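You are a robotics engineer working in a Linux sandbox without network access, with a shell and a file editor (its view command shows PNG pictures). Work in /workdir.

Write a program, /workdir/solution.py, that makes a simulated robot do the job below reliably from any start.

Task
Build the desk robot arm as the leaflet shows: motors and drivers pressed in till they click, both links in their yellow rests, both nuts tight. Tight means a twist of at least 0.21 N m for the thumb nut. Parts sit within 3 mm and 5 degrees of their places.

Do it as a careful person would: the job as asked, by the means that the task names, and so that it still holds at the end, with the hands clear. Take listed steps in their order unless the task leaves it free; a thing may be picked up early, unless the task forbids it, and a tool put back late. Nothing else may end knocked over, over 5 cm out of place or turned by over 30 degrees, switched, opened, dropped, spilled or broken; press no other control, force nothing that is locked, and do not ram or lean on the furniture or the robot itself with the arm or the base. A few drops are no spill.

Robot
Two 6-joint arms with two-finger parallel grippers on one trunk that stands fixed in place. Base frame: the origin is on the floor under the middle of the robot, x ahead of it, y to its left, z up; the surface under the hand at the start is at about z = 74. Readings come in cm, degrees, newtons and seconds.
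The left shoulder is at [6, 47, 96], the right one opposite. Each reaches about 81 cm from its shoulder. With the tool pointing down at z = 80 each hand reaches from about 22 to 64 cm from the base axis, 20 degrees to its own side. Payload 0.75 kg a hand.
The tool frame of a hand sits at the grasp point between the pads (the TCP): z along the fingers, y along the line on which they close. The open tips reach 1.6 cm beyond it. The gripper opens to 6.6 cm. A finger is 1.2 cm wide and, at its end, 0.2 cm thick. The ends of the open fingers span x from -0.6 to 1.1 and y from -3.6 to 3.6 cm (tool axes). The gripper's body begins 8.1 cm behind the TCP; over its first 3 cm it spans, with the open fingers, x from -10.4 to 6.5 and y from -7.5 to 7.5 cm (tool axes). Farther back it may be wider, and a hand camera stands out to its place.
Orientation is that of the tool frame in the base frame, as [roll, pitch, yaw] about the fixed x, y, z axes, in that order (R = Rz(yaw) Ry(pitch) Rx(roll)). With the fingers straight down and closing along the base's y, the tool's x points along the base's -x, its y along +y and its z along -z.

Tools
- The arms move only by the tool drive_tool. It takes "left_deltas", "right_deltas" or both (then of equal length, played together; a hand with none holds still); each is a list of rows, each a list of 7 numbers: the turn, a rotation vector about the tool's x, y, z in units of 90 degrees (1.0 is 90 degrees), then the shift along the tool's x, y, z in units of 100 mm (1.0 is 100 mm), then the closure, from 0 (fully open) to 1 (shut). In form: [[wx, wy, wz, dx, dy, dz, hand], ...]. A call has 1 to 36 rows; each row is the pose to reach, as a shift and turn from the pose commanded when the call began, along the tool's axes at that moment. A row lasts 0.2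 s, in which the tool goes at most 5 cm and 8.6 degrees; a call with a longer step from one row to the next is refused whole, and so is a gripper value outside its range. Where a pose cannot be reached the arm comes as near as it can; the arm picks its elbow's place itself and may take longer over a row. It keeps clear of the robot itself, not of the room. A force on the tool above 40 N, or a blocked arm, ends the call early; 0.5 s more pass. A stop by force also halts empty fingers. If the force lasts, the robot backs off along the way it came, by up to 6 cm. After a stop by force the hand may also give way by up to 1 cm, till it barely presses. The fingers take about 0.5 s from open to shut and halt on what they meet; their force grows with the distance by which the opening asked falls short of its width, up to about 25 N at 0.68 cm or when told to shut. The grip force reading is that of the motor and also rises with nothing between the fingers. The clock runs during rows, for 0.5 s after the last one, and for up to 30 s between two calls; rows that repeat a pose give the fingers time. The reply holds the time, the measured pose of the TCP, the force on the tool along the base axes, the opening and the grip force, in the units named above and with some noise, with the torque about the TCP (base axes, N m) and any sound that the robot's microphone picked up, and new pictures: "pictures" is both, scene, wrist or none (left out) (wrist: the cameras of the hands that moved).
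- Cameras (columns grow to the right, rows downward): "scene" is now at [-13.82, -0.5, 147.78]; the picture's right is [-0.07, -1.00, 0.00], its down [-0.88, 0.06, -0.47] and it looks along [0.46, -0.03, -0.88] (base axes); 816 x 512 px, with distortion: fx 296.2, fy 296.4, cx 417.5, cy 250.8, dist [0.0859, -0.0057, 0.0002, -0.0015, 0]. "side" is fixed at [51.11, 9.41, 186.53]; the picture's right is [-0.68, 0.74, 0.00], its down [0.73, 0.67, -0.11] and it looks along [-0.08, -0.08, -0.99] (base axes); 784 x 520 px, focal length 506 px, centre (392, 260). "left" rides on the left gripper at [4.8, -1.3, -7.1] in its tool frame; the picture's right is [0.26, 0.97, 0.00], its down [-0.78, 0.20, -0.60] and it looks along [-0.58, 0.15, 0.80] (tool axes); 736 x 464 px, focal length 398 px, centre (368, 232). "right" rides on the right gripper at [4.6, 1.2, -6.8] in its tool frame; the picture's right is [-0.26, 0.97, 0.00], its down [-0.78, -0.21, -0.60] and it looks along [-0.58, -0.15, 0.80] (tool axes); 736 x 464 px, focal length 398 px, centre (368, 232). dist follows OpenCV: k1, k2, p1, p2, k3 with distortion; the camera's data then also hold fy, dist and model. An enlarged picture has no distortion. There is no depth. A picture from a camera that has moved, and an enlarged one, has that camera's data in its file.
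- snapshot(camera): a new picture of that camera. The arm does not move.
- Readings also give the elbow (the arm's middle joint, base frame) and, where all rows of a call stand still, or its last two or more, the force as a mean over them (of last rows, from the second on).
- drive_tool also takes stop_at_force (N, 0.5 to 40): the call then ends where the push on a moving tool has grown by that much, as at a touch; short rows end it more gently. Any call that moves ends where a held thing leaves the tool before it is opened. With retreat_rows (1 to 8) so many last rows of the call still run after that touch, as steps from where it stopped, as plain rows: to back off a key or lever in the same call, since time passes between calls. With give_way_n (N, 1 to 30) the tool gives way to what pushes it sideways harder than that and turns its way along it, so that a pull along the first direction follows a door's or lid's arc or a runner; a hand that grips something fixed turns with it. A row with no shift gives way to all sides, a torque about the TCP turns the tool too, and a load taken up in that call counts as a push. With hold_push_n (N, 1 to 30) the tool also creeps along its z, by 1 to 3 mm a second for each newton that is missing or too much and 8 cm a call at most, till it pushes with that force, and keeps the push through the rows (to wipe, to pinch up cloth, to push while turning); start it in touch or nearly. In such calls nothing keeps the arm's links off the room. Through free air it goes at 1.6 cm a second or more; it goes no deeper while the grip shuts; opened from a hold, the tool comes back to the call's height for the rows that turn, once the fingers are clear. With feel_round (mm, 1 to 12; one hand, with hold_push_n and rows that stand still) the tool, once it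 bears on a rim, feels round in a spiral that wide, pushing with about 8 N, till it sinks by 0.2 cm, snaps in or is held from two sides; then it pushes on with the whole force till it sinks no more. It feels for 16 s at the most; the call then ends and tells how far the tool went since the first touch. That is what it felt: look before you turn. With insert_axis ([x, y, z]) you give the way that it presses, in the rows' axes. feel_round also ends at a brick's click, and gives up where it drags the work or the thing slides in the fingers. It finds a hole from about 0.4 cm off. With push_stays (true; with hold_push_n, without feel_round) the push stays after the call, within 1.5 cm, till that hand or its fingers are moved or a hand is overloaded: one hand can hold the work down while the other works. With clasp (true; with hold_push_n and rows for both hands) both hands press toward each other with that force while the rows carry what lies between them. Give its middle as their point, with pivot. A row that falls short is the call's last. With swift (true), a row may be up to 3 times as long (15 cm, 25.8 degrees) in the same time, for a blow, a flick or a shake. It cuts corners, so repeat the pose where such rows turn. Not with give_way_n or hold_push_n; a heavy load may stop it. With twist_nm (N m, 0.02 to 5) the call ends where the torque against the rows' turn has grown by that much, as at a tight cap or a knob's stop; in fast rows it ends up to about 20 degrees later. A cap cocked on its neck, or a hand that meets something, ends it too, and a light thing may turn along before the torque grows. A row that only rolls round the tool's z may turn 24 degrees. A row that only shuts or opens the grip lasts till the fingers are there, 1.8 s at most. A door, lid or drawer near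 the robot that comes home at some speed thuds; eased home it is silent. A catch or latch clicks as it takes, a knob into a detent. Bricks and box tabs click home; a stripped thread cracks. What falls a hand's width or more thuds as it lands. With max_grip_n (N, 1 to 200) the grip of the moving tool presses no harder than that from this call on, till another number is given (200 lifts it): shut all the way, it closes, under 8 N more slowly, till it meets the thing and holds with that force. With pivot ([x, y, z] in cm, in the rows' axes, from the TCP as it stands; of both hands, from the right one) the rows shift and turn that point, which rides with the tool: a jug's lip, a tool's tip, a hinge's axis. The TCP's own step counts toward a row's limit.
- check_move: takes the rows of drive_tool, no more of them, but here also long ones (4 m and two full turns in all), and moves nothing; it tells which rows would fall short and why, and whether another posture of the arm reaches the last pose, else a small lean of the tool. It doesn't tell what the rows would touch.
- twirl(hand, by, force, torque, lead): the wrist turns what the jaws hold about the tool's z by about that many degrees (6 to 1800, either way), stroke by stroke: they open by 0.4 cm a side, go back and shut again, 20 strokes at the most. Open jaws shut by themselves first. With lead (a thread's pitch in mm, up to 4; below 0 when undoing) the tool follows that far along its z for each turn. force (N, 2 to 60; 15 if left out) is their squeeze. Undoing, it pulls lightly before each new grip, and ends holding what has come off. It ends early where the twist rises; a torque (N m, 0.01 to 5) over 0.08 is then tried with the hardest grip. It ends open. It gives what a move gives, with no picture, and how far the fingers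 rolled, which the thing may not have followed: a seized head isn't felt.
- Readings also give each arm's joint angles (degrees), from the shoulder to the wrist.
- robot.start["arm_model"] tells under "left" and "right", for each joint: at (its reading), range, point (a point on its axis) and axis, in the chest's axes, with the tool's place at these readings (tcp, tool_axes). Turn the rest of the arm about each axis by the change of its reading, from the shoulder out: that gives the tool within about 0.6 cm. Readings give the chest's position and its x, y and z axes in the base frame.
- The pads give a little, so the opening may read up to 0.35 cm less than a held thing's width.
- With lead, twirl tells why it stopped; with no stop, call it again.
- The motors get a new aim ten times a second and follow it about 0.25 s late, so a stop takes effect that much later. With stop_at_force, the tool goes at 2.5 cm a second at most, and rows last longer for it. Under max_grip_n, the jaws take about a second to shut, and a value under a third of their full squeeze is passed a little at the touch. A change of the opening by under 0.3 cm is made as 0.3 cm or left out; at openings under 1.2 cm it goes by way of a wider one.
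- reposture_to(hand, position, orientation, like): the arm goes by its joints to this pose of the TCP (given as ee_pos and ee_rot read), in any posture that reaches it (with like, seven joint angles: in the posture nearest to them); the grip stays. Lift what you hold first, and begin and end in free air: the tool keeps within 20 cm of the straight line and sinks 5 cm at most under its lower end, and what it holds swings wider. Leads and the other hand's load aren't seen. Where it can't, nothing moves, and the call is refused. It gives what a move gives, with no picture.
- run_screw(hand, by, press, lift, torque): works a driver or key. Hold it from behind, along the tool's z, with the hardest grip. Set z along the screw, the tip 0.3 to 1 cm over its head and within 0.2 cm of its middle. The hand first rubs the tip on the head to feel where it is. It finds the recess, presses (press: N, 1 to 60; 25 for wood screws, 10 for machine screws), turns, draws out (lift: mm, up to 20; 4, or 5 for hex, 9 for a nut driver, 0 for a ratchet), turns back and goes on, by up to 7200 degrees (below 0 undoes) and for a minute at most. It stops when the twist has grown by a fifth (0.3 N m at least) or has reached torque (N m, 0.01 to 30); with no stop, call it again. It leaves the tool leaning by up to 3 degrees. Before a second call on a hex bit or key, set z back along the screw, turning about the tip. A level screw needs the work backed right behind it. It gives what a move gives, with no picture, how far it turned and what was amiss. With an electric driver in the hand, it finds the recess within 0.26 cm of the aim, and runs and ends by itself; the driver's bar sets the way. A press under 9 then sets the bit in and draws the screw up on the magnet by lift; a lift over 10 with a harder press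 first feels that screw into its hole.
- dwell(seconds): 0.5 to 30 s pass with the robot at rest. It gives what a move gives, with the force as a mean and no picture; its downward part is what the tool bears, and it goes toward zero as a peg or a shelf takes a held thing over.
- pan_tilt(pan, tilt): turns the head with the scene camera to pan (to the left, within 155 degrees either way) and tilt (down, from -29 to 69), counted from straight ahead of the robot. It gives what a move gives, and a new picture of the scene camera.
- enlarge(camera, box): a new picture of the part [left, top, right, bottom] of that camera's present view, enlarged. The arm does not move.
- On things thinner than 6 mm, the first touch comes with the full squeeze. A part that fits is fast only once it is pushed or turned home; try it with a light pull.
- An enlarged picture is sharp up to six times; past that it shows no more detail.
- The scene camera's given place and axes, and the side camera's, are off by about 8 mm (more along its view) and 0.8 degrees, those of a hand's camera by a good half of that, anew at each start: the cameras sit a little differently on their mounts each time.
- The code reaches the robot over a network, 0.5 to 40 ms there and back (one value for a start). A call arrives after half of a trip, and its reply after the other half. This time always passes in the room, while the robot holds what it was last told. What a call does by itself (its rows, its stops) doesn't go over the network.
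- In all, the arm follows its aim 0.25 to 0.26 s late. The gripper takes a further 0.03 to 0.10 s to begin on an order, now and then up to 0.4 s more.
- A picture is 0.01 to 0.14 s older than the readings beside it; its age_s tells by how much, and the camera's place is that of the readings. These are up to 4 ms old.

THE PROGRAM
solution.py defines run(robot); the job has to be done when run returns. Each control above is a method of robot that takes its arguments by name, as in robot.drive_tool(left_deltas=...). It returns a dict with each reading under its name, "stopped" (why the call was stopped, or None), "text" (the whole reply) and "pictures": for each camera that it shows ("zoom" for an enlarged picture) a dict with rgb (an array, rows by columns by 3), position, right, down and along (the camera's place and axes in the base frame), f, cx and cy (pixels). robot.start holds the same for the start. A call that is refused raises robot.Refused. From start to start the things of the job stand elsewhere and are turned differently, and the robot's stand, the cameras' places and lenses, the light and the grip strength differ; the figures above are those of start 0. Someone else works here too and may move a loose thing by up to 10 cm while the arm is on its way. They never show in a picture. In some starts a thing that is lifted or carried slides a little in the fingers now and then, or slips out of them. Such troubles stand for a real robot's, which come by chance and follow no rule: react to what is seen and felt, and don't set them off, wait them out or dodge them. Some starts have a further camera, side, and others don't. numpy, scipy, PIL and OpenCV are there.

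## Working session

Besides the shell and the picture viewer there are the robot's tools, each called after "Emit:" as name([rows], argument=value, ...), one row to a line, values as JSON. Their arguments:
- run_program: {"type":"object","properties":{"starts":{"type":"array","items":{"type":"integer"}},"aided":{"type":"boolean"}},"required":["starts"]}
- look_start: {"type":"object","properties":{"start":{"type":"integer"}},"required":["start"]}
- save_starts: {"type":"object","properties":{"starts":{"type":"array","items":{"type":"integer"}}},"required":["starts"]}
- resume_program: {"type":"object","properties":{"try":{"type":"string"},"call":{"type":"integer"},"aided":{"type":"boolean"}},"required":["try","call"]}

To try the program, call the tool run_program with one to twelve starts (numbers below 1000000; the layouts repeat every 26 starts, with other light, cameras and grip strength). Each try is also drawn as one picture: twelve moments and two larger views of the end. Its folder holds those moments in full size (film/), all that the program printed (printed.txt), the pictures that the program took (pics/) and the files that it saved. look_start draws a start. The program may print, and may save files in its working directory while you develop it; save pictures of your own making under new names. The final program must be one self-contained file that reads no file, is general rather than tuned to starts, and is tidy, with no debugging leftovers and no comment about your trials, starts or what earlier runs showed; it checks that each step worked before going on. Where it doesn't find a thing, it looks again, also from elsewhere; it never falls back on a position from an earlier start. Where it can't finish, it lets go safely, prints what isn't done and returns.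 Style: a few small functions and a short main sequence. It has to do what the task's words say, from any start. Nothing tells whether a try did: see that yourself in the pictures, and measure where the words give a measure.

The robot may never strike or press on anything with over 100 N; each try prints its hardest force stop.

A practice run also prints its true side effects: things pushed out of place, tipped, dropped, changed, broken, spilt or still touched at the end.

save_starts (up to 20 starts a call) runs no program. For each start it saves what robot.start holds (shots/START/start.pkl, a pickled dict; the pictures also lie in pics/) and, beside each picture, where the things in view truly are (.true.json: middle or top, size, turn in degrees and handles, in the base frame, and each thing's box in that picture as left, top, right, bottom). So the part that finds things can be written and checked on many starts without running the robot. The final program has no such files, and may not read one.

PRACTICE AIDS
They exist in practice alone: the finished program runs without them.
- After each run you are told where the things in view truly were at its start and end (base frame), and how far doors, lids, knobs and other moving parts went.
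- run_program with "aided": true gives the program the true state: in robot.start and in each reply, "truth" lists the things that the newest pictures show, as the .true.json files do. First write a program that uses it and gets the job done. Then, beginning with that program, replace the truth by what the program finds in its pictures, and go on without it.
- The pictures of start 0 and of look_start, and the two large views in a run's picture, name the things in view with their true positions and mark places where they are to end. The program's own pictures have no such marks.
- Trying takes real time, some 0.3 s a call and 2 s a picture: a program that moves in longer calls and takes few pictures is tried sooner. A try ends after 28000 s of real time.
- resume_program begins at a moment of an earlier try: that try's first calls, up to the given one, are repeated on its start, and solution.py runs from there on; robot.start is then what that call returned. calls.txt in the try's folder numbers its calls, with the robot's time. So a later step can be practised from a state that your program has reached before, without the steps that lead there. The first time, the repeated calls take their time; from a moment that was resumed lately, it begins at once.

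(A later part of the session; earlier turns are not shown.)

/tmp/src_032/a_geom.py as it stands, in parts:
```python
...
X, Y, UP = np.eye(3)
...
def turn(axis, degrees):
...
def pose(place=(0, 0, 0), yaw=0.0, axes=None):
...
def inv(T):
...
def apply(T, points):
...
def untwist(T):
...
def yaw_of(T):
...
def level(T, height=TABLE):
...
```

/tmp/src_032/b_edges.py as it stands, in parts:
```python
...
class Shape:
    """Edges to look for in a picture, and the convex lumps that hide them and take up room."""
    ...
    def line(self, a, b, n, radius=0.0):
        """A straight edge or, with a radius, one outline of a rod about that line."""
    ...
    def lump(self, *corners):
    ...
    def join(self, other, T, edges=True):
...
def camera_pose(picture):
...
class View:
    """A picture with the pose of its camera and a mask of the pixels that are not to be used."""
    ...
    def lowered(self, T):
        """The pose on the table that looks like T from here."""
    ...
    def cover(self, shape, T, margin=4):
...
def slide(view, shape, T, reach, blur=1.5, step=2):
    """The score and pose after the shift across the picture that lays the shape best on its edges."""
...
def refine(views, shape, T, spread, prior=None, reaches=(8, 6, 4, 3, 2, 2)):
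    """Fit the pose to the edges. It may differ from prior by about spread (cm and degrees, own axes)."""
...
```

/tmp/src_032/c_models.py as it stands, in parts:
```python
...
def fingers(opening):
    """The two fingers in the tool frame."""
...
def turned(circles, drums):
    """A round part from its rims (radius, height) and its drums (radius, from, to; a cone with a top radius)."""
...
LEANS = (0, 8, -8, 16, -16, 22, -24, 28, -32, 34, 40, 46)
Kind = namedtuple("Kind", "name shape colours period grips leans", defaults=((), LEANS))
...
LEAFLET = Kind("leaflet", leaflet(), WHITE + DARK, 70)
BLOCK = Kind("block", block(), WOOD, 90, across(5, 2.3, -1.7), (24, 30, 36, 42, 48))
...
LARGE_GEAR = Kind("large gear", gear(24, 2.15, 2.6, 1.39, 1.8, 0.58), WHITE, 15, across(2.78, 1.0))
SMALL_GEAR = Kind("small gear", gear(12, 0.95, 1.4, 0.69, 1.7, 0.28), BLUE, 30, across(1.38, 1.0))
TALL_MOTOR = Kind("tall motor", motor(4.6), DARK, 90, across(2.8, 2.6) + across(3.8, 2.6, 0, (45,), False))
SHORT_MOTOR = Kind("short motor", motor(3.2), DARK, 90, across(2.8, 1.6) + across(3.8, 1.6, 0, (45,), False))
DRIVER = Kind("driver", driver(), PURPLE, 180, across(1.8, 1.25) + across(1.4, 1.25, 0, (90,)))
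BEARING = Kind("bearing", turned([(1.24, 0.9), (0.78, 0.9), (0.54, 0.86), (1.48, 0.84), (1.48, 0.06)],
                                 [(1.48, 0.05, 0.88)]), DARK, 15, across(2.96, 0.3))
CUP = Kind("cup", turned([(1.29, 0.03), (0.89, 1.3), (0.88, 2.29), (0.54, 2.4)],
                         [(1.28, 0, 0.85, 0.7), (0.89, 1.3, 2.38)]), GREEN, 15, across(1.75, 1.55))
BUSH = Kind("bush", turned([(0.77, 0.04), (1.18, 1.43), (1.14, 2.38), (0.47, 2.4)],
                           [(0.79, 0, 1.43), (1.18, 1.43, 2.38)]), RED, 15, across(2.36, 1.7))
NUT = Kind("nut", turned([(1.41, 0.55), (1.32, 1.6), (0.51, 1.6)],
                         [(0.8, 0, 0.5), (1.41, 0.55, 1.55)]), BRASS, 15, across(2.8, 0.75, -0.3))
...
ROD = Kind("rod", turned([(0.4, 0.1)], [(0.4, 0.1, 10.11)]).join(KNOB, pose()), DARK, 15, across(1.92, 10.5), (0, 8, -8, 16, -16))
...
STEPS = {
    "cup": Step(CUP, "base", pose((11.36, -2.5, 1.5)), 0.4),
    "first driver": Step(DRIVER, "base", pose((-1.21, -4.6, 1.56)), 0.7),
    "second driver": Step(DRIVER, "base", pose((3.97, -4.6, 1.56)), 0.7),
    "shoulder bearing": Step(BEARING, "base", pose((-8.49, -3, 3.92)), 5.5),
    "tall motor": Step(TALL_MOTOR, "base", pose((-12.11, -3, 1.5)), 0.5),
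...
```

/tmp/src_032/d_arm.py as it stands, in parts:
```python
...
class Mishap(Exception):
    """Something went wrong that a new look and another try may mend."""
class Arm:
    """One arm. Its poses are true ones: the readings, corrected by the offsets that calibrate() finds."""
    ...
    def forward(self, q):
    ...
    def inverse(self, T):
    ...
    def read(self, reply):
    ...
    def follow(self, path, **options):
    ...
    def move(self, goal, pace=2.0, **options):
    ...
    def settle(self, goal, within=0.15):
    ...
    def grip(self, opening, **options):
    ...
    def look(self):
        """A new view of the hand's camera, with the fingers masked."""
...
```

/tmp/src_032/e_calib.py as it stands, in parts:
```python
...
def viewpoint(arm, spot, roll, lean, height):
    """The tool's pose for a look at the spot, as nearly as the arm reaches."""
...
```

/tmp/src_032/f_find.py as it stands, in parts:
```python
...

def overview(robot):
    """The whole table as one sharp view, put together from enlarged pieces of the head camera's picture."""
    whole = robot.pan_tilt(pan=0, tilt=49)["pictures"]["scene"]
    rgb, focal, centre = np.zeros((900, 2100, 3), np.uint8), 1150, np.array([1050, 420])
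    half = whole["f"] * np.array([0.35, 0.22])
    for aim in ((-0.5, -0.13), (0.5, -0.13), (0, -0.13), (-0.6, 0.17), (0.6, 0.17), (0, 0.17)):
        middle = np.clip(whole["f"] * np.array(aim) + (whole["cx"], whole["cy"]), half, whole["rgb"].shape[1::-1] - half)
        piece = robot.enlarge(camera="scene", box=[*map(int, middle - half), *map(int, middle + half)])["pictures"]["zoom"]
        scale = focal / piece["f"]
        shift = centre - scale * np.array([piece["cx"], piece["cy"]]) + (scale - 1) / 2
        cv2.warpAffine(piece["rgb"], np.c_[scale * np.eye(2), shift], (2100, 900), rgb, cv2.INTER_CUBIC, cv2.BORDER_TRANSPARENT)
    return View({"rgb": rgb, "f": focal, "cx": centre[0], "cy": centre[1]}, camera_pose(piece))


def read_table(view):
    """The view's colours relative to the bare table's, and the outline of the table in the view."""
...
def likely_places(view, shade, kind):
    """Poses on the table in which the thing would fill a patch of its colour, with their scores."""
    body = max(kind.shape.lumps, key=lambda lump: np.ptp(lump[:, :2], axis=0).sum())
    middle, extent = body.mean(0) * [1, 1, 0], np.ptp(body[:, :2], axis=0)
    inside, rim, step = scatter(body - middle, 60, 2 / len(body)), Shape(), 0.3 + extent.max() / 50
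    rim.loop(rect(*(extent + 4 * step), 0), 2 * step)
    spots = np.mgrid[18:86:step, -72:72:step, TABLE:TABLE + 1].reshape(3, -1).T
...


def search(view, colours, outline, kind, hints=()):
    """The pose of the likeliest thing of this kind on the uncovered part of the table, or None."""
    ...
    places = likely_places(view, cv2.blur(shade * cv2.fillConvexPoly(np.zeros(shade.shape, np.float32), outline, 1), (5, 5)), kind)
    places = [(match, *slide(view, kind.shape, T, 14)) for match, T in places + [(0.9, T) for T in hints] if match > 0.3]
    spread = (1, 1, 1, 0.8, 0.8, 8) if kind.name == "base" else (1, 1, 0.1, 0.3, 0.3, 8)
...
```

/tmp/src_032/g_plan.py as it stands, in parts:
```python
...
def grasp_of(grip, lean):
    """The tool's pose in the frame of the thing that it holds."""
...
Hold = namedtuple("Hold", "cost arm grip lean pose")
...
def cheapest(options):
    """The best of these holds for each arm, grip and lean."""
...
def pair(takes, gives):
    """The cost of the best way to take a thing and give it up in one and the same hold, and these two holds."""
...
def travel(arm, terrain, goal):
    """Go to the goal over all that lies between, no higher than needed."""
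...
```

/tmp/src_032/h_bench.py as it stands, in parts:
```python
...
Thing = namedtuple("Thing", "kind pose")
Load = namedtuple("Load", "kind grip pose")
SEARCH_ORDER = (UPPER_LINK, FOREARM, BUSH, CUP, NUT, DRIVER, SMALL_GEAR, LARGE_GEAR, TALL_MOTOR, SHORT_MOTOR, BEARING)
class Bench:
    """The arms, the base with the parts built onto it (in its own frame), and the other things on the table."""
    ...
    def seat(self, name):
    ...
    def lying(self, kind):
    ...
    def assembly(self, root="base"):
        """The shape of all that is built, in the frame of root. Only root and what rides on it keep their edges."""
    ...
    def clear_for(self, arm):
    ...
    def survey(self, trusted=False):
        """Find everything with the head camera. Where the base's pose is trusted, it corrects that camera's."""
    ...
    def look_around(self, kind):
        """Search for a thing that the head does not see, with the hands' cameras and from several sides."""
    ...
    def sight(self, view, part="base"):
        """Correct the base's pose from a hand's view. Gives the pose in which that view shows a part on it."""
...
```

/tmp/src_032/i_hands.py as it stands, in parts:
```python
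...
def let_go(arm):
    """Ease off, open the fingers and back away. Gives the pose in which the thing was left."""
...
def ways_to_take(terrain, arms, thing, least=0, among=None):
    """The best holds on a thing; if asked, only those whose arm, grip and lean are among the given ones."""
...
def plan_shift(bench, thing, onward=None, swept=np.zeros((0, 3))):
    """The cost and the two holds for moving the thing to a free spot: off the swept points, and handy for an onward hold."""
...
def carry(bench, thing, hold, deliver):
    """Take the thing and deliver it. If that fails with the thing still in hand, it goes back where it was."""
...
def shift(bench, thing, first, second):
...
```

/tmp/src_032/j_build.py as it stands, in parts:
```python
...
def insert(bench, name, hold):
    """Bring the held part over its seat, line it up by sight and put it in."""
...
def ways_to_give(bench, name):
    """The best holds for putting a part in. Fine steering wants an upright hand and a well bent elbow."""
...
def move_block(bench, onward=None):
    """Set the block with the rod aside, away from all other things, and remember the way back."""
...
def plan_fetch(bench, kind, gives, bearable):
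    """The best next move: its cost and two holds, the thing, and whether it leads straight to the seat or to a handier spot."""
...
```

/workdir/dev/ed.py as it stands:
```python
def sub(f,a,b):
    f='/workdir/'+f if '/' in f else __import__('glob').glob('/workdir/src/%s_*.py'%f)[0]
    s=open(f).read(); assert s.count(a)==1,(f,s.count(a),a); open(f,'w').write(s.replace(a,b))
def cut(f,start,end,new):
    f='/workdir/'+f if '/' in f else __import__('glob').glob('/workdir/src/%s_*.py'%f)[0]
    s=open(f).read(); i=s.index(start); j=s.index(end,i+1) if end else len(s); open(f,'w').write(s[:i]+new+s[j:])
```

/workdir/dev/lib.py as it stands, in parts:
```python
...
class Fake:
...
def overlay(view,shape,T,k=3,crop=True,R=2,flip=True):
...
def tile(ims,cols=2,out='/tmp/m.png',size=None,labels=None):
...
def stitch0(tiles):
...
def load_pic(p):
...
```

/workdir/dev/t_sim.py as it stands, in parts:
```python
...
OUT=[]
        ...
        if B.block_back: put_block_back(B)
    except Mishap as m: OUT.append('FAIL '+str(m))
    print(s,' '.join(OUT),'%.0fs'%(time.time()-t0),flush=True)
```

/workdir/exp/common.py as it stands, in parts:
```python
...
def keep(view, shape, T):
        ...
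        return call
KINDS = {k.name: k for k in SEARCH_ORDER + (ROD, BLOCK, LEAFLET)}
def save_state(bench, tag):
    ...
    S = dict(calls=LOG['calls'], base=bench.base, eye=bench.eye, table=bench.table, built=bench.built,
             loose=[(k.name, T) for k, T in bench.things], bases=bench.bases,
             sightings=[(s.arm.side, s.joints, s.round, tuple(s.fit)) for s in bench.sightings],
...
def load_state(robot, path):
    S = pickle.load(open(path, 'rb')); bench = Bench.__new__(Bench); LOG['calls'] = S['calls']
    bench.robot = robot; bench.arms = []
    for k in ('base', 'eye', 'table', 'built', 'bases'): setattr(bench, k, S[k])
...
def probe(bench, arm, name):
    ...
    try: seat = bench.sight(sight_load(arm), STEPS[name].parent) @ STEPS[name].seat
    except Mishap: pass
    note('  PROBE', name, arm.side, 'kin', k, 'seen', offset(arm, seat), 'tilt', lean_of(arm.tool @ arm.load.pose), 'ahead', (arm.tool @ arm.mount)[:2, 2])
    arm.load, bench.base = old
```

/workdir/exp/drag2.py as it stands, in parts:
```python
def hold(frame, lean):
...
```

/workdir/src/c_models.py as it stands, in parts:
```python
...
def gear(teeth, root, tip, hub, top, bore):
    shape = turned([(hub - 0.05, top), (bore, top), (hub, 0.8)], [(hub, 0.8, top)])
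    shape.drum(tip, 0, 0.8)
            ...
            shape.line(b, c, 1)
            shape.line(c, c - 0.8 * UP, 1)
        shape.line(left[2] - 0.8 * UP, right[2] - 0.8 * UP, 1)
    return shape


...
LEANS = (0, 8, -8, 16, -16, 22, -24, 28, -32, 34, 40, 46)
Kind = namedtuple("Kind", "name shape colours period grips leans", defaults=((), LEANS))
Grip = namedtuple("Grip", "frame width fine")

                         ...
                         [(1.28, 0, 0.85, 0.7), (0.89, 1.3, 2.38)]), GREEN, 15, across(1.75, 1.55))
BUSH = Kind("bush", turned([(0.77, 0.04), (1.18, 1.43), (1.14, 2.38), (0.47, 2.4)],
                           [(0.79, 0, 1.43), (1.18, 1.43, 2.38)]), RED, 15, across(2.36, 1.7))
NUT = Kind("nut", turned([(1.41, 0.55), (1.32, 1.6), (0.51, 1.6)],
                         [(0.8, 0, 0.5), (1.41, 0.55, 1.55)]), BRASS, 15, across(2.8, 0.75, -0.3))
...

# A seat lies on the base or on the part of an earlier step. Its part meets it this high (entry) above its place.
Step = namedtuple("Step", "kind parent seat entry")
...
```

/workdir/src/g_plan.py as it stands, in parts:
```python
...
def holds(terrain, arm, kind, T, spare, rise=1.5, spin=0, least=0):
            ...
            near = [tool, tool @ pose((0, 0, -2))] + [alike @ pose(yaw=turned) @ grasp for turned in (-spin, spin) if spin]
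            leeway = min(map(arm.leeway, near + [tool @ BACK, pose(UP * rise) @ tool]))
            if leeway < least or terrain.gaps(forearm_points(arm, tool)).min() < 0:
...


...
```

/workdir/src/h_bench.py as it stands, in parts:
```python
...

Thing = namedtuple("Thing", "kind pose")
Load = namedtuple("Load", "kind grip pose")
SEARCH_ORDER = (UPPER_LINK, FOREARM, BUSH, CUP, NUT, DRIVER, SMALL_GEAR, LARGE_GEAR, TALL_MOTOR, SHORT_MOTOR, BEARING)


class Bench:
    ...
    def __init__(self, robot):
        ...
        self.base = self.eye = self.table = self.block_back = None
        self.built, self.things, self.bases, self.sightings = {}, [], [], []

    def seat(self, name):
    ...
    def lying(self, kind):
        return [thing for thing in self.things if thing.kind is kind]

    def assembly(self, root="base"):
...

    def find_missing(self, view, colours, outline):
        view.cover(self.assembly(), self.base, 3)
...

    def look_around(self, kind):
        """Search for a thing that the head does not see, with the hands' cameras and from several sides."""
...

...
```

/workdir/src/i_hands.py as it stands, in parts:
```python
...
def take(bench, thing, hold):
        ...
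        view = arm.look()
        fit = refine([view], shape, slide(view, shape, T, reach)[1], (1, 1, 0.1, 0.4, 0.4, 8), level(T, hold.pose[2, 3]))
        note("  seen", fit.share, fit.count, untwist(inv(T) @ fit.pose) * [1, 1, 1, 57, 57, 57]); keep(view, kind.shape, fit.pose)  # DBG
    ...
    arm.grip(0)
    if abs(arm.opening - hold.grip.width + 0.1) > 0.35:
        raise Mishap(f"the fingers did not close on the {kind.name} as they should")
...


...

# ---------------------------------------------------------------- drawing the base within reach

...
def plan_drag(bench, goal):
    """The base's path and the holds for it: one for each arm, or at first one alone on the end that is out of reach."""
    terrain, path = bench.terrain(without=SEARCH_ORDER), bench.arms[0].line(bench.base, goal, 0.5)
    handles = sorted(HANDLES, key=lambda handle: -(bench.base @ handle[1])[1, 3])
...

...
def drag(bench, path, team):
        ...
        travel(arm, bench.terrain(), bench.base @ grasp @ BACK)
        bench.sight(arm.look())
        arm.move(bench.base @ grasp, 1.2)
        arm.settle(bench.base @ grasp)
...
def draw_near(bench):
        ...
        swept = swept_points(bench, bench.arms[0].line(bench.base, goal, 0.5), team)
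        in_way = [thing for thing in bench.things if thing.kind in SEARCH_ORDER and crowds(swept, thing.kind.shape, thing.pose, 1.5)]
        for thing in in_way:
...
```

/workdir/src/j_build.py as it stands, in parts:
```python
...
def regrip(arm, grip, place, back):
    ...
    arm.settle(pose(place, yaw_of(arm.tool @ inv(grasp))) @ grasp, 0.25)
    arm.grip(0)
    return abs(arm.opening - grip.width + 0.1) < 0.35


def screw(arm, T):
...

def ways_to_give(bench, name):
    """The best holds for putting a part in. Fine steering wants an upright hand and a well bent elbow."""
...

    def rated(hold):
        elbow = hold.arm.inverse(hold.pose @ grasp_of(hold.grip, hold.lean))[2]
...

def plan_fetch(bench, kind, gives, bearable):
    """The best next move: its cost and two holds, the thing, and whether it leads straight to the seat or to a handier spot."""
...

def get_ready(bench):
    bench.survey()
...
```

```bash
cd /workdir; cat > /tmp/e7.py <<'E'
exec(open('/workdir/dev/ed.py').read())
# small fixes
sub('i','''        bench.sight(arm.look())
        arm.move(bench.base @ grasp, 1.2)''','''        with suppress(Mishap):
            bench.sight(arm.look())
        arm.move(bench.base @ grasp, 1.2)''')
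sub('i','''        arm.grip(0)
    arms = [''','''        arm.grip(0)
        if arm.opening < 0.5:
            raise Mishap("the fingers did not close on the base")
    arms = [''')
sub('i','hold.grip.width + 0.1) > 0.35','hold.grip.width + 0.1) > 0.5')
# models
sub('c','''Kind = namedtuple("Kind", "name shape colours period grips leans", defaults=((), LEANS))
Grip = namedtuple("Grip", "frame width fine")''','''Kind = namedtuple("Kind", "name shape colours period grips leans fall", defaults=((), LEANS, None))
Grip = namedtuple("Grip", "frame width fine swing", defaults=(0,))''')
sub('c','''turned([(1.41, 0.55), (1.32, 1.6), (0.51, 1.6)],''','''turned([(0.48, 0), (0.77, 0), (0.8, 0.53), (1.41, 0.55), (1.32, 1.6), (0.51, 1.6)],''')
sub('c','''turned([(0.77, 0.04), (1.18''','''turned([(0.47, 0), (0.77, 0.04), (1.18''')
sub('c','''(bore, top), (hub, 0.8)]''','''(bore, top), (hub, 0.8), (bore, 0)]''')
sub('c','''            shape.line(c, c - 0.8 * UP, 1)
''','''            shape.line(c, c - 0.8 * UP, 1)
            shape.line(a - 0.8 * UP, b - 0.8 * UP, 1)
''')
sub('c','''# A seat lies on''','''# A part that has fallen over by an angle. It is stood up by quarter turns about the point that lies this far (middle) up its axis.
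Fall = namedtuple("Fall", "kind angle middle yaw")
SWINGS = {90: -40, -90: 50}  # the hand's turn for this, and the lean with which it begins


def resting(fall):
    """The pose of the fallen part on the table, with its top toward x and its middle over the origin."""
    T = pose(axes=turn(Y, fall.angle) @ turn(UP, fall.yaw)) @ pose(-fall.middle * UP)
    return pose(-UP * apply(T, np.vstack(fall.kind.shape.lumps))[:, 2].min()) @ T


def grip_height(fall):
    return max(apply(resting(fall), fall.middle * UP)[2] - 0.55, 0.5)


def fallen(kind, angle, width, middle, yaw=0):
    """A fallen part as a kind of its own."""
    fall = Fall(kind, angle, middle, yaw)
    grips = [Grip(pose(UP * grip_height(fall), facing), width, False, swing) for facing, swing in ((0, 0), (180, 0), (0, 90), (180, -90))]
    return Kind(kind.name, Shape().join(kind.shape, resting(fall)), kind.colours, kind.period if angle == 180 else 360, grips, LEANS, fall)


FALLEN = (fallen(NUT, 90, 2.8, 1.05), fallen(NUT, 180, 2.8, 1.05), fallen(BUSH, 90, 2.36, 1.9), fallen(BUSH, 180, 2.36, 1.9),
          fallen(SMALL_GEAR, 90, 2.75, 0.4), fallen(SMALL_GEAR, 128, 2.75, 0.4), fallen(SMALL_GEAR, 180, 2.75, 0.4),
          fallen(LARGE_GEAR, 180, 5.15, 0.4), fallen(CUP, 100, 1.75, 1.8), fallen(BEARING, 90, 2.96, 0.45),
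          fallen(DRIVER, 96, 1.8, 1.7), fallen(DRIVER, 98, 1.4, 1.7, 90), fallen(DRIVER, 180, 2.2, 0.45),
          fallen(TALL_MOTOR, 90, 2.8, 3.0), fallen(SHORT_MOTOR, 90, 2.8, 2.0), fallen(ROD, 87, 1.92, 10.8))

# A seat lies on''')
# finding
sub('f','key=lambda lump: np.ptp(lump[:, :2], axis=0).sum())','key=lambda lump: np.ptp(lump[:, :2], axis=0).min())')
cut('f','def search(','    places = [(match, *slide','''def shade_of(view, colours, outline, kind):
    """Where the uncovered part of the table has the colour of this kind."""
    shade = np.any([cv2.inRange(colours, *span) for span in kind.colours], axis=0) & (view.mask == 0)
    return cv2.blur(shade * cv2.fillConvexPoly(np.zeros(shade.shape, np.float32), outline, 1), (5, 5))


def search(view, colours, outline, kind, hints=()):
    """The pose of the likeliest upright thing of this kind, or None."""
    places = likely_places(view, shade_of(view, colours, outline, kind), kind)
''')
s=open('/workdir/src/f_find.py').read()
s+='''

def attitudes(kind):
    """The kinds as which a part may lie on the table."""
    return [kind] * (kind is not ROD) + [other for other in FALLEN if other.name == kind.name]


def patches(view, colours, outline, kind):
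    """The likeliest spots where a part of this kind may lie, whichever way up."""
    shade, spots = shade_of(view, colours, outline, kind), []
    for match, T in sorted((place for state in attitudes(kind) for place in likely_places(view, shade, state)), key=lambda place: -place[0]):
        if match > 0.2 and all(np.linalg.norm(T[:3, 3] - spot) > 4 for spot in spots):
            spots.append(T[:3, 3])
    return spots[:4]


def lying_spread(kind):
    return 1, 1, 0.1, 0.4, 5 if kind.fall else 0.4, 8


def identify(view, kind, spot):
    """How a part of this kind lies near the spot in a close view: its kind and pose, or None."""
    found = []
    for state in attitudes(kind):
        yaws = np.arange(0, state.period, min(40 / np.ptp(state.shape.edges[:, 0]), state.period / 2))
        for _, T in sorted((slide(view, state.shape, pose(spot, yaw), 42, 2, 3) for yaw in yaws), key=lambda start: -start[0])[:5]:
            fit = refine([view], state.shape, view.lowered(T), lying_spread(state))
            found.append((fit.share, state, level(fit.pose)))
    share, state, T = max(found, key=lambda option: option[0])
    note("  identify", kind.name, spot[:2], sorted({(s.fall.angle if s.fall else 0, round(max(f[0] for f in found if f[1] is s), 2)) for _, s, _ in found})); keep(view, state.shape, T)  # DBG
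    return Thing(state, T) if share > 0.55 else None
'''
s=s.replace('''def overview(robot):''','''Thing = namedtuple("Thing", "kind pose")


def overview(robot):''')
open('/workdir/src/f_find.py','w').write(s)
sub('h','Thing = namedtuple("Thing", "kind pose")\n','')
sub('h','''self.bases, self.sightings = {}, [], [], []''','''self.bases, self.sightings = {}, [], [], []
        self.doubtful = set()''')
sub('h','''        return [thing for thing in self.things if thing.kind is kind]
''','''        return [thing for thing in self.things if thing.kind.name == kind.name]
''')
cut('h','    def find_missing','    def look_around','''    def missing(self, kind):
        wanted = [LEAFLET, BLOCK] + [step.kind for name, step in STEPS.items() if name not in self.built]
        return sum(other is kind for other in wanted) - len(self.lying(kind))

    def add(self, view, thing):
        self.things.append(thing)
        view.cover(thing.kind.shape, thing.pose, 3)

    def find_missing(self, view, colours, outline):
        """Find in this view what is not yet known. Kinds of which one may have fallen get a close look."""
        view.cover(self.assembly(), self.base, 3)
        for kind, T in self.things:
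            view.cover(kind.shape, T, 3)
        doubtful = [kind for kind in (*SEARCH_ORDER, ROD) if kind.name in self.doubtful and any(state.fall for state in attitudes(kind))]
        for kind in (LEAFLET, BLOCK, *SEARCH_ORDER):
            for _ in range(self.missing(kind) * (kind not in doubtful)):
                T = search(view, colours, outline, kind)
                if T is not None:
                    self.add(view, Thing(kind, T))
                    if kind is BLOCK and self.missing(ROD):
                        self.add(view, Thing(ROD, T @ pose(0.4 * UP)))
        for kind in doubtful:
            self.look_closely(kind, patches(view, colours, outline, kind))
        note("survey", self.base[:2, 3], yaw_of(self.base), [k.name for k in SEARCH_ORDER + (LEAFLET, BLOCK) if self.missing(k)])  # DBG

    def look_closely(self, kind, spots):
        for spot in spots:
            if self.missing(kind) or any(thing.kind is ROD for thing in self.lying(kind)):
                arm = min(self.arms, key=lambda arm: np.linalg.norm(spot - arm.shoulder))
                self.clear_for(arm)
                arm.grip(6.6)
                travel(arm, self.terrain(), viewpoint(arm, spot, 0, 0, 21))
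                thing = identify(arm.look(), kind, spot)
                if thing and all(np.linalg.norm(thing.pose[:3, 3] - other.pose[:3, 3]) > 1.5 for other in self.lying(kind)):
                    self.things = [other for other in self.things if not other.kind is kind is ROD] + [thing]
        if not self.missing(kind) and not any(thing.kind.fall for thing in self.lying(kind)):
            self.doubtful.discard(kind.name)

''')
# planning
sub('g','''            leeway = min(map(arm.leeway, near +''','''            near += [alike @ grasp_of(grip, lean + part * grip.swing) for part in (1 / 3, 2 / 3, 1) if grip.swing]
            leeway = min(map(arm.leeway, near +''')
sub('i','''(1, 1, 0.1, 0.4, 0.4, 8), level(T''','''lying_spread(kind), level(T''')
sub('i','''    except Mishap:
        if arm.load and''','''    except Mishap:
        bench.doubtful.add(thing.kind.name)
        if arm.load and''')
sub('i','bench.terrain(without=SEARCH_ORDER)','bench.terrain(without=SEARCH_ORDER + FALLEN)')
sub('i','if thing.kind in SEARCH_ORDER and crowds','if thing.kind in SEARCH_ORDER + FALLEN and crowds')
sub('i','''# ---------------------------------------------------------------- drawing the base''','''def stand_up(bench, hold):
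    """Turn the fallen part that is in the hand upright, a quarter turn at a time, on the spot."""
    arm, (kind, grip, held) = hold.arm, hold.arm.load
    T, swing = level(arm.tool @ held), np.linspace(0, grip.swing, 7)
    for angle in range(kind.fall.angle - 90, -45, -90):
        fall = kind.fall._replace(angle=angle)
        placed = T @ resting(fall) @ inv(resting(kind.fall))
        arm.move(pose(UP * 1.5) @ arm.tool, 1.2)
        arm.move(pose(UP * 1.5) @ placed @ inv(arm.load.pose))
        arm.move(pose(-0.15 * UP) @ placed @ inv(arm.load.pose), 0.5, touching=True)
        note("  turned", angle, untwist(inv(placed) @ arm.tool @ arm.load.pose) * [1, 1, 1, 57, 57, 57])  # DBG
        if angle > 45:
            arm.load, grip = None, grip._replace(frame=level(grip.frame, grip_height(fall)))
            arm.grip(grip.width + 0.8)
            arm.follow([T @ grasp_of(grip, hold.lean + part) for part in swing[::-1]])
            arm.settle(T @ grasp_of(grip, hold.lean))
            arm.grip(0)
            arm.load = Load(kind, kind.grips[2 + (grip.swing < 0)], inv(arm.tool) @ placed)
    let_go(arm)
    bench.doubtful.add(kind.name)
    bench.survey()


# ---------------------------------------------------------------- drawing the base''')
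cut('j','def ways_to_give','    def rated','''def ways_to_give(bench, name, leans=None):
    """The best holds for putting a part in. Fine steering wants an upright hand and a well bent elbow."""
    step, terrain = STEPS[name], bench.terrain()
    leans = leans or ((0,) if step.kind is NUT else step.kind.leans)
    kind = step.kind._replace(grips=[grip for grip in step.kind.grips if grip.fine], leans=leans)

''')
cut('j','def plan_fetch','def get_ready','''def plan_fetch(bench, things, gives, bearable):
    """The best next move: its cost and two holds, the thing, and whether it is the last move or one to a handier spot."""
    terrain, kind = bench.terrain(), things[0].kind
    plans = [(*pair(ways_to_take(terrain, bench.arms, thing, among=gives), gives), thing, True) for thing in things]
    giver = min(gives.values(), key=lambda hold: hold.cost).arm
    anyhow = cheapest(Hold(0, giver, grip, lean, None) for grip in kind.grips for lean in kind.leans)
    if kind is not ROD and all(plan[0] > bearable for plan in plans):
        plans += [(*plan_shift(bench, thing, gives), thing, False) for thing in things]
    if kind is not ROD and not any(plan[1] for plan in plans):
        plans += [(*plan_shift(bench, thing, anyhow), thing, False) for thing in things if not ways_to_take(terrain, [giver], thing)]
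    return min(plans, key=lambda plan: plan[0])


def fetch(bench, kind, ways, deliver):
    """Take a thing of this kind, by way of handier spots if need be, in one of the ways in which it can be delivered."""
    for moves in range(5):
        things, gives = [thing for thing in bench.things if thing.kind is kind], ways()
        if not things or not gives:
            break
        _, first, second, thing, last = plan_fetch(bench, things, gives, 1000 if moves else 24)
        if first and last:
            return carry(bench, thing, first, lambda: deliver(second))
        if first:
            shift(bench, thing, first, second)
        elif kind is ROD or not bench.block_back:
            move_block(bench, gives if kind is ROD else None)
        else:
            break
    raise Mishap(f"there is no way to fetch the {kind.name}")


def insert_fallen_rod(bench, kind):
    """The rod cannot be stood up on the table, so it goes in as it is picked up: held aslant."""
    gives = {hold.arm: hold for hold in ways_to_give(bench, "rod", [SWINGS[-90] - kind.fall.angle]).values()}

    def deliver(hold):
        hold.arm.load = Load(ROD, ROD.grips[0], hold.arm.load.pose @ resting(kind.fall) @ pose(yaw=180))
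        insert(bench, "rod", gives[hold.arm])

    fetch(bench, kind, lambda: cheapest(Hold(0, arm, kind.grips[1], SWINGS[-90], None) for arm in gives), deliver)


def build_on(bench, name):
    """Find a part for this step, stand it up if it has fallen, and put it in its seat."""
    kind = STEPS[name].kind
    for _ in range(4):
        bench.look_around(kind)
        states = [thing.kind for thing in bench.lying(kind)]
        if not states:
            bench.doubtful.add(kind.name)
            raise Mishap(f"the {name} is not to be seen")
        if kind in states:
            return fetch(bench, kind, lambda: ways_to_give(bench, name), lambda hold: insert(bench, name, hold))
        if kind is ROD:
            return insert_fallen_rod(bench, states[0])
        turns = cheapest(Hold(0, arm, grip, SWINGS[grip.swing], None) for arm in bench.arms for grip in states[0].grips if grip.swing)
        fetch(bench, states[0], lambda: turns, lambda hold: stand_up(bench, hold))
    raise Mishap(f"the {name} does not stand up")


''')
sub('exp/common.py',"loose=[(k.name, T) for k, T in bench.things], bases","loose=[(FALLEN.index(k) if k.fall else k.name, T) for k, T in bench.things], bases")
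sub('exp/common.py',"SEARCH_ORDER + (ROD, BLOCK, LEAFLET)}","SEARCH_ORDER + (ROD, BLOCK, LEAFLET)} | dict(enumerate(FALLEN))")
sub('exp/common.py',"bench.robot = robot; bench.arms = []","bench.robot = robot; bench.arms = []; bench.doubtful = set()")
E
python3 /tmp/e7.py; cat > /tmp/t19.py <<'E'
exec(open('/workdir/dev/lib.py').read())
def note(*a): print(*a)
run='032_start19'
n=len(glob.glob(f'runs/{run}/pics/*_zoom.png'))//6
fs=sorted(glob.glob(f'runs/{run}/pics/*_zoom.png'),key=lambda f:int(f.split('/')[-1].split('_')[0]))
S=pickle.load(open(f'runs/{run}/state_shoulder_nut.pkl','rb'))
KINDS = {k.name: k for k in SEARCH_ORDER + (LEAFLET,BLOCK,ROD)}
Arm.find_mount=lambda s,p:inv(s.tool)@camera_pose(p)
B=Bench(Fake(19)); B.base=S['base']; B.built=S['built']; B.doubtful={'nut'}
view=stitch0([load_pic(p) for p in fs[-6:]]); view.camera=S['eye']
B.look_closely=lambda k,spots: print(k.name,spots)
t=time.time(); B.find_missing(view,*read_table(view)); print(time.time()-t,[(k.name,T[:2,3]) for k,T in B.things])
ls=sorted(glob.glob(f'runs/{run}/pics/*_left.png'),key=lambda f:int(f.split('/')[-1].split('_')[0]))
ims=[]
for f in ls:
    p=load_pic(f)
    if np.linalg.norm(np.array(p['position'][:2])-(25.7,16))<7 and p['position'][2]<92:
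        a=S['arms'][0]; A=B.arms[0]
        # picture pose is the reading's; correct it
        given=camera_pose(p); tool=given@inv(inv(A.tool)@camera_pose(Fake(19).start['pictures']['left']))
        cam=A.forward(A.inverse(tool)+a['offsets'])@a['mount']
        v=View(p,cam); v.cover(fingers(5.0),cam@inv(a['mount']))
        t=time.time(); th=identify(v,NUT,np.array([25.7,16,74.])); print(f,time.time()-t)
        if th: ims.append(overlay(v,th.kind.shape,th.pose,k=4,crop=14))
tile(ims[:6],6)
E
python3 /tmp/t19.py
```

```text
nut [array([25.13, 16.03, 74.  ]), array([ 58.63, -12.84,  74.  ])]
survey [36.76 -2.46] -89.51376358015426 ['nut']
1.076521396636963 [('leaflet', array([ 66.66, -15.26])), ('block', array([ 62.15, -45.52])), ('rod', array([ 62.15, -45.52])), ('forearm link', array([ 50.77, -30.7 ])), ('bush', array([ 60.43, -28.92])), ('small gear', array([60.24,  2.07])), ('large gear', array([ 45.37, -47.57])), ('short motor', array([ 28.26, -24.5 ])), ('bearing', array([ 61.09, -37.98]))]
  identify nut [25.7 16. ] [(0, np.float64(0.0)), (90, np.float64(0.0)), (180, np.float64(0.0))]
runs/032_start19/pics/086_left.png 0.026952266693115234
  identify nut [25.7 16. ] [(0, np.float64(0.0)), (90, np.float64(0.0)), (180, np.float64(0.0))]
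runs/032_start19/pics/088_left.png 0.02727365493774414
  identify nut [25.7 16. ] [(0, np.float64(0.0)), (90, np.float64(0.02)), (180, np.float64(0.0))]
runs/032_start19/pics/097_left.png 0.10633683204650879
  identify nut [25.7 16. ] [(0, np.float64(0.0)), (90, np.float64(0.0)), (180, np.float64(0.0))]
runs/032_start19/pics/498_left.png 0.02739882469177246
  identify nut [25.7 16. ] [(0, np.float64(0.0)), (90, np.float64(0.0)), (180, np.float64(0.0))]
runs/032_start19/pics/503_left.png 0.027174711227416992
  identify nut [25.7 16. ] [(0, np.float64(0.42)), (90, np.float64(0.47)), (180, np.float64(0.65))]
runs/032_start19/pics/651_left.png 0.12622618675231934
  identify nut [25.7 16. ] [(0, np.float64(0.37)), (90, np.float64(0.55)), (180, np.float64(0.63))]
runs/032_start19/pics/664_left.png 0.1283578872680664
  identify nut [25.7 16. ] [(0, np.float64(0.4)), (90, np.float64(0.5)), (180, np.float64(0.64))]
runs/032_start19/pics/677_left.png 0.12990117073059082
  identify nut [25.7 16. ] [(0, np.float64(0.43)), (90, np.float64(0.46)), (180, np.float64(0.69))]
runs/032_start19/pics/690_left.png 0.1264965534210205
  identify nut [25.7 16. ] [(0, np.float64(0.54)), (90, np.float64(0.48)), (180, np.float64(0.77))]
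runs/032_start19/pics/692_left.png 0.12636113166809082
```

```bash
cd /workdir; cat > /tmp/t3.py <<'E'
src=open('/workdir/dev/t_sim.py').read()
exec(src.replace("except Mishap as m: OUT.append('FAIL '+str(m))","""except Mishap as m:
        OUT.append('FAIL '+str(m)); print([(k.name,T[:2,3].round(),round(yaw_of(T))) for k,T in B.things])
        for th in B.lying(STEPS[name].kind): print({k:(round(h.cost),h.grip.width) for k,h in ways_to_take(B.terrain(),B.arms,th).items()})
        print({k:(round(h.cost),h.grip.width) for k,h in ways_to_give(B,name).items()})"""))
E
timeout 300 python3 /tmp/t3.py 3
```

```text
[('upper link', array([35., 48.]), -66), ('forearm link', array([ 69., -28.]), -167), ('bush', array([45., 23.]), -3), ('nut', array([ 32., -20.]), -7), ('nut', array([52., 28.]), 3), ('driver', array([65.,  3.]), 44), ('small gear', array([50., 34.]), 1), ('large gear', array([36., 26.]), -6), ('large gear', array([ 37., -47.]), -4), ('tall motor', array([46., 40.]), -42), ('bearing', array([66., 25.]), 3), ('leaflet', array([74.,  7.]), 9), ('small gear', array([ 39., -24.]), 30), ('short motor', array([ 51., -21.]), 30), ('bearing', array([ 33., -39.]), 15), ('block', array([ 60., -45.]), 0), ('rod', array([ 60., -45.]), 0)]
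{}
{('right', 139781951294816, 28): (42, 1.8), ('left', 139781951294336, 28): (37, 1.4), ('right', 139781951294336, 28): (37, 1.4), ('left', 139781951294816, 28): (35, 1.8), ('right', 139781951294816, 22): (22, 1.8), ('left', 139781951294336, 22): (19, 1.4), ('right', 139781951294336, 22): (19, 1.4), ('left', 139781951294816, 22): (19, 1.8), ('left', 139781951294816, 0): (18, 1.8), ('right', 139781951294816, 16): (8, 1.8), ('left', 139781951294336, 16): (7, 1.4), ('right', 139781951294336, 16): (6, 1.4), ('left', 139781951294816, -8): (6, 1.8), ('right', 139781951294816, 8): (6, 1.8), ('right', 139781951294816, 0): (5, 1.8), ('left', 139781951294816, 16): (5, 1.8), ('left', 139781951294816, 8): (3, 1.8), ('right', 139781951294816, -8): (3, 1.8)}
3 [cup>36,-30 r0] [driver>33,33 l0] [small g>39,-24 r0] [short m>51,-21 r0] [bearing>33,-39 r0] drag2 r8/95 l0/52 [block>60,-45 r24] FAIL there is no way to fetch the driver 21s
```

```bash
cd /workdir; ls; wc -l src/*.py
```

```text
__pycache__
dev
exp
pics
runs
shots
solution.py
src
start0
   73 src/a_geom.py
  178 src/b_edges.py
  276 src/c_models.py
  180 src/d_arm.py
   79 src/e_calib.py
  111 src/f_find.py
   97 src/g_plan.py
  129 src/h_bench.py
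  242 src/i_hands.py
  308 src/j_build.py
 1673 total
```

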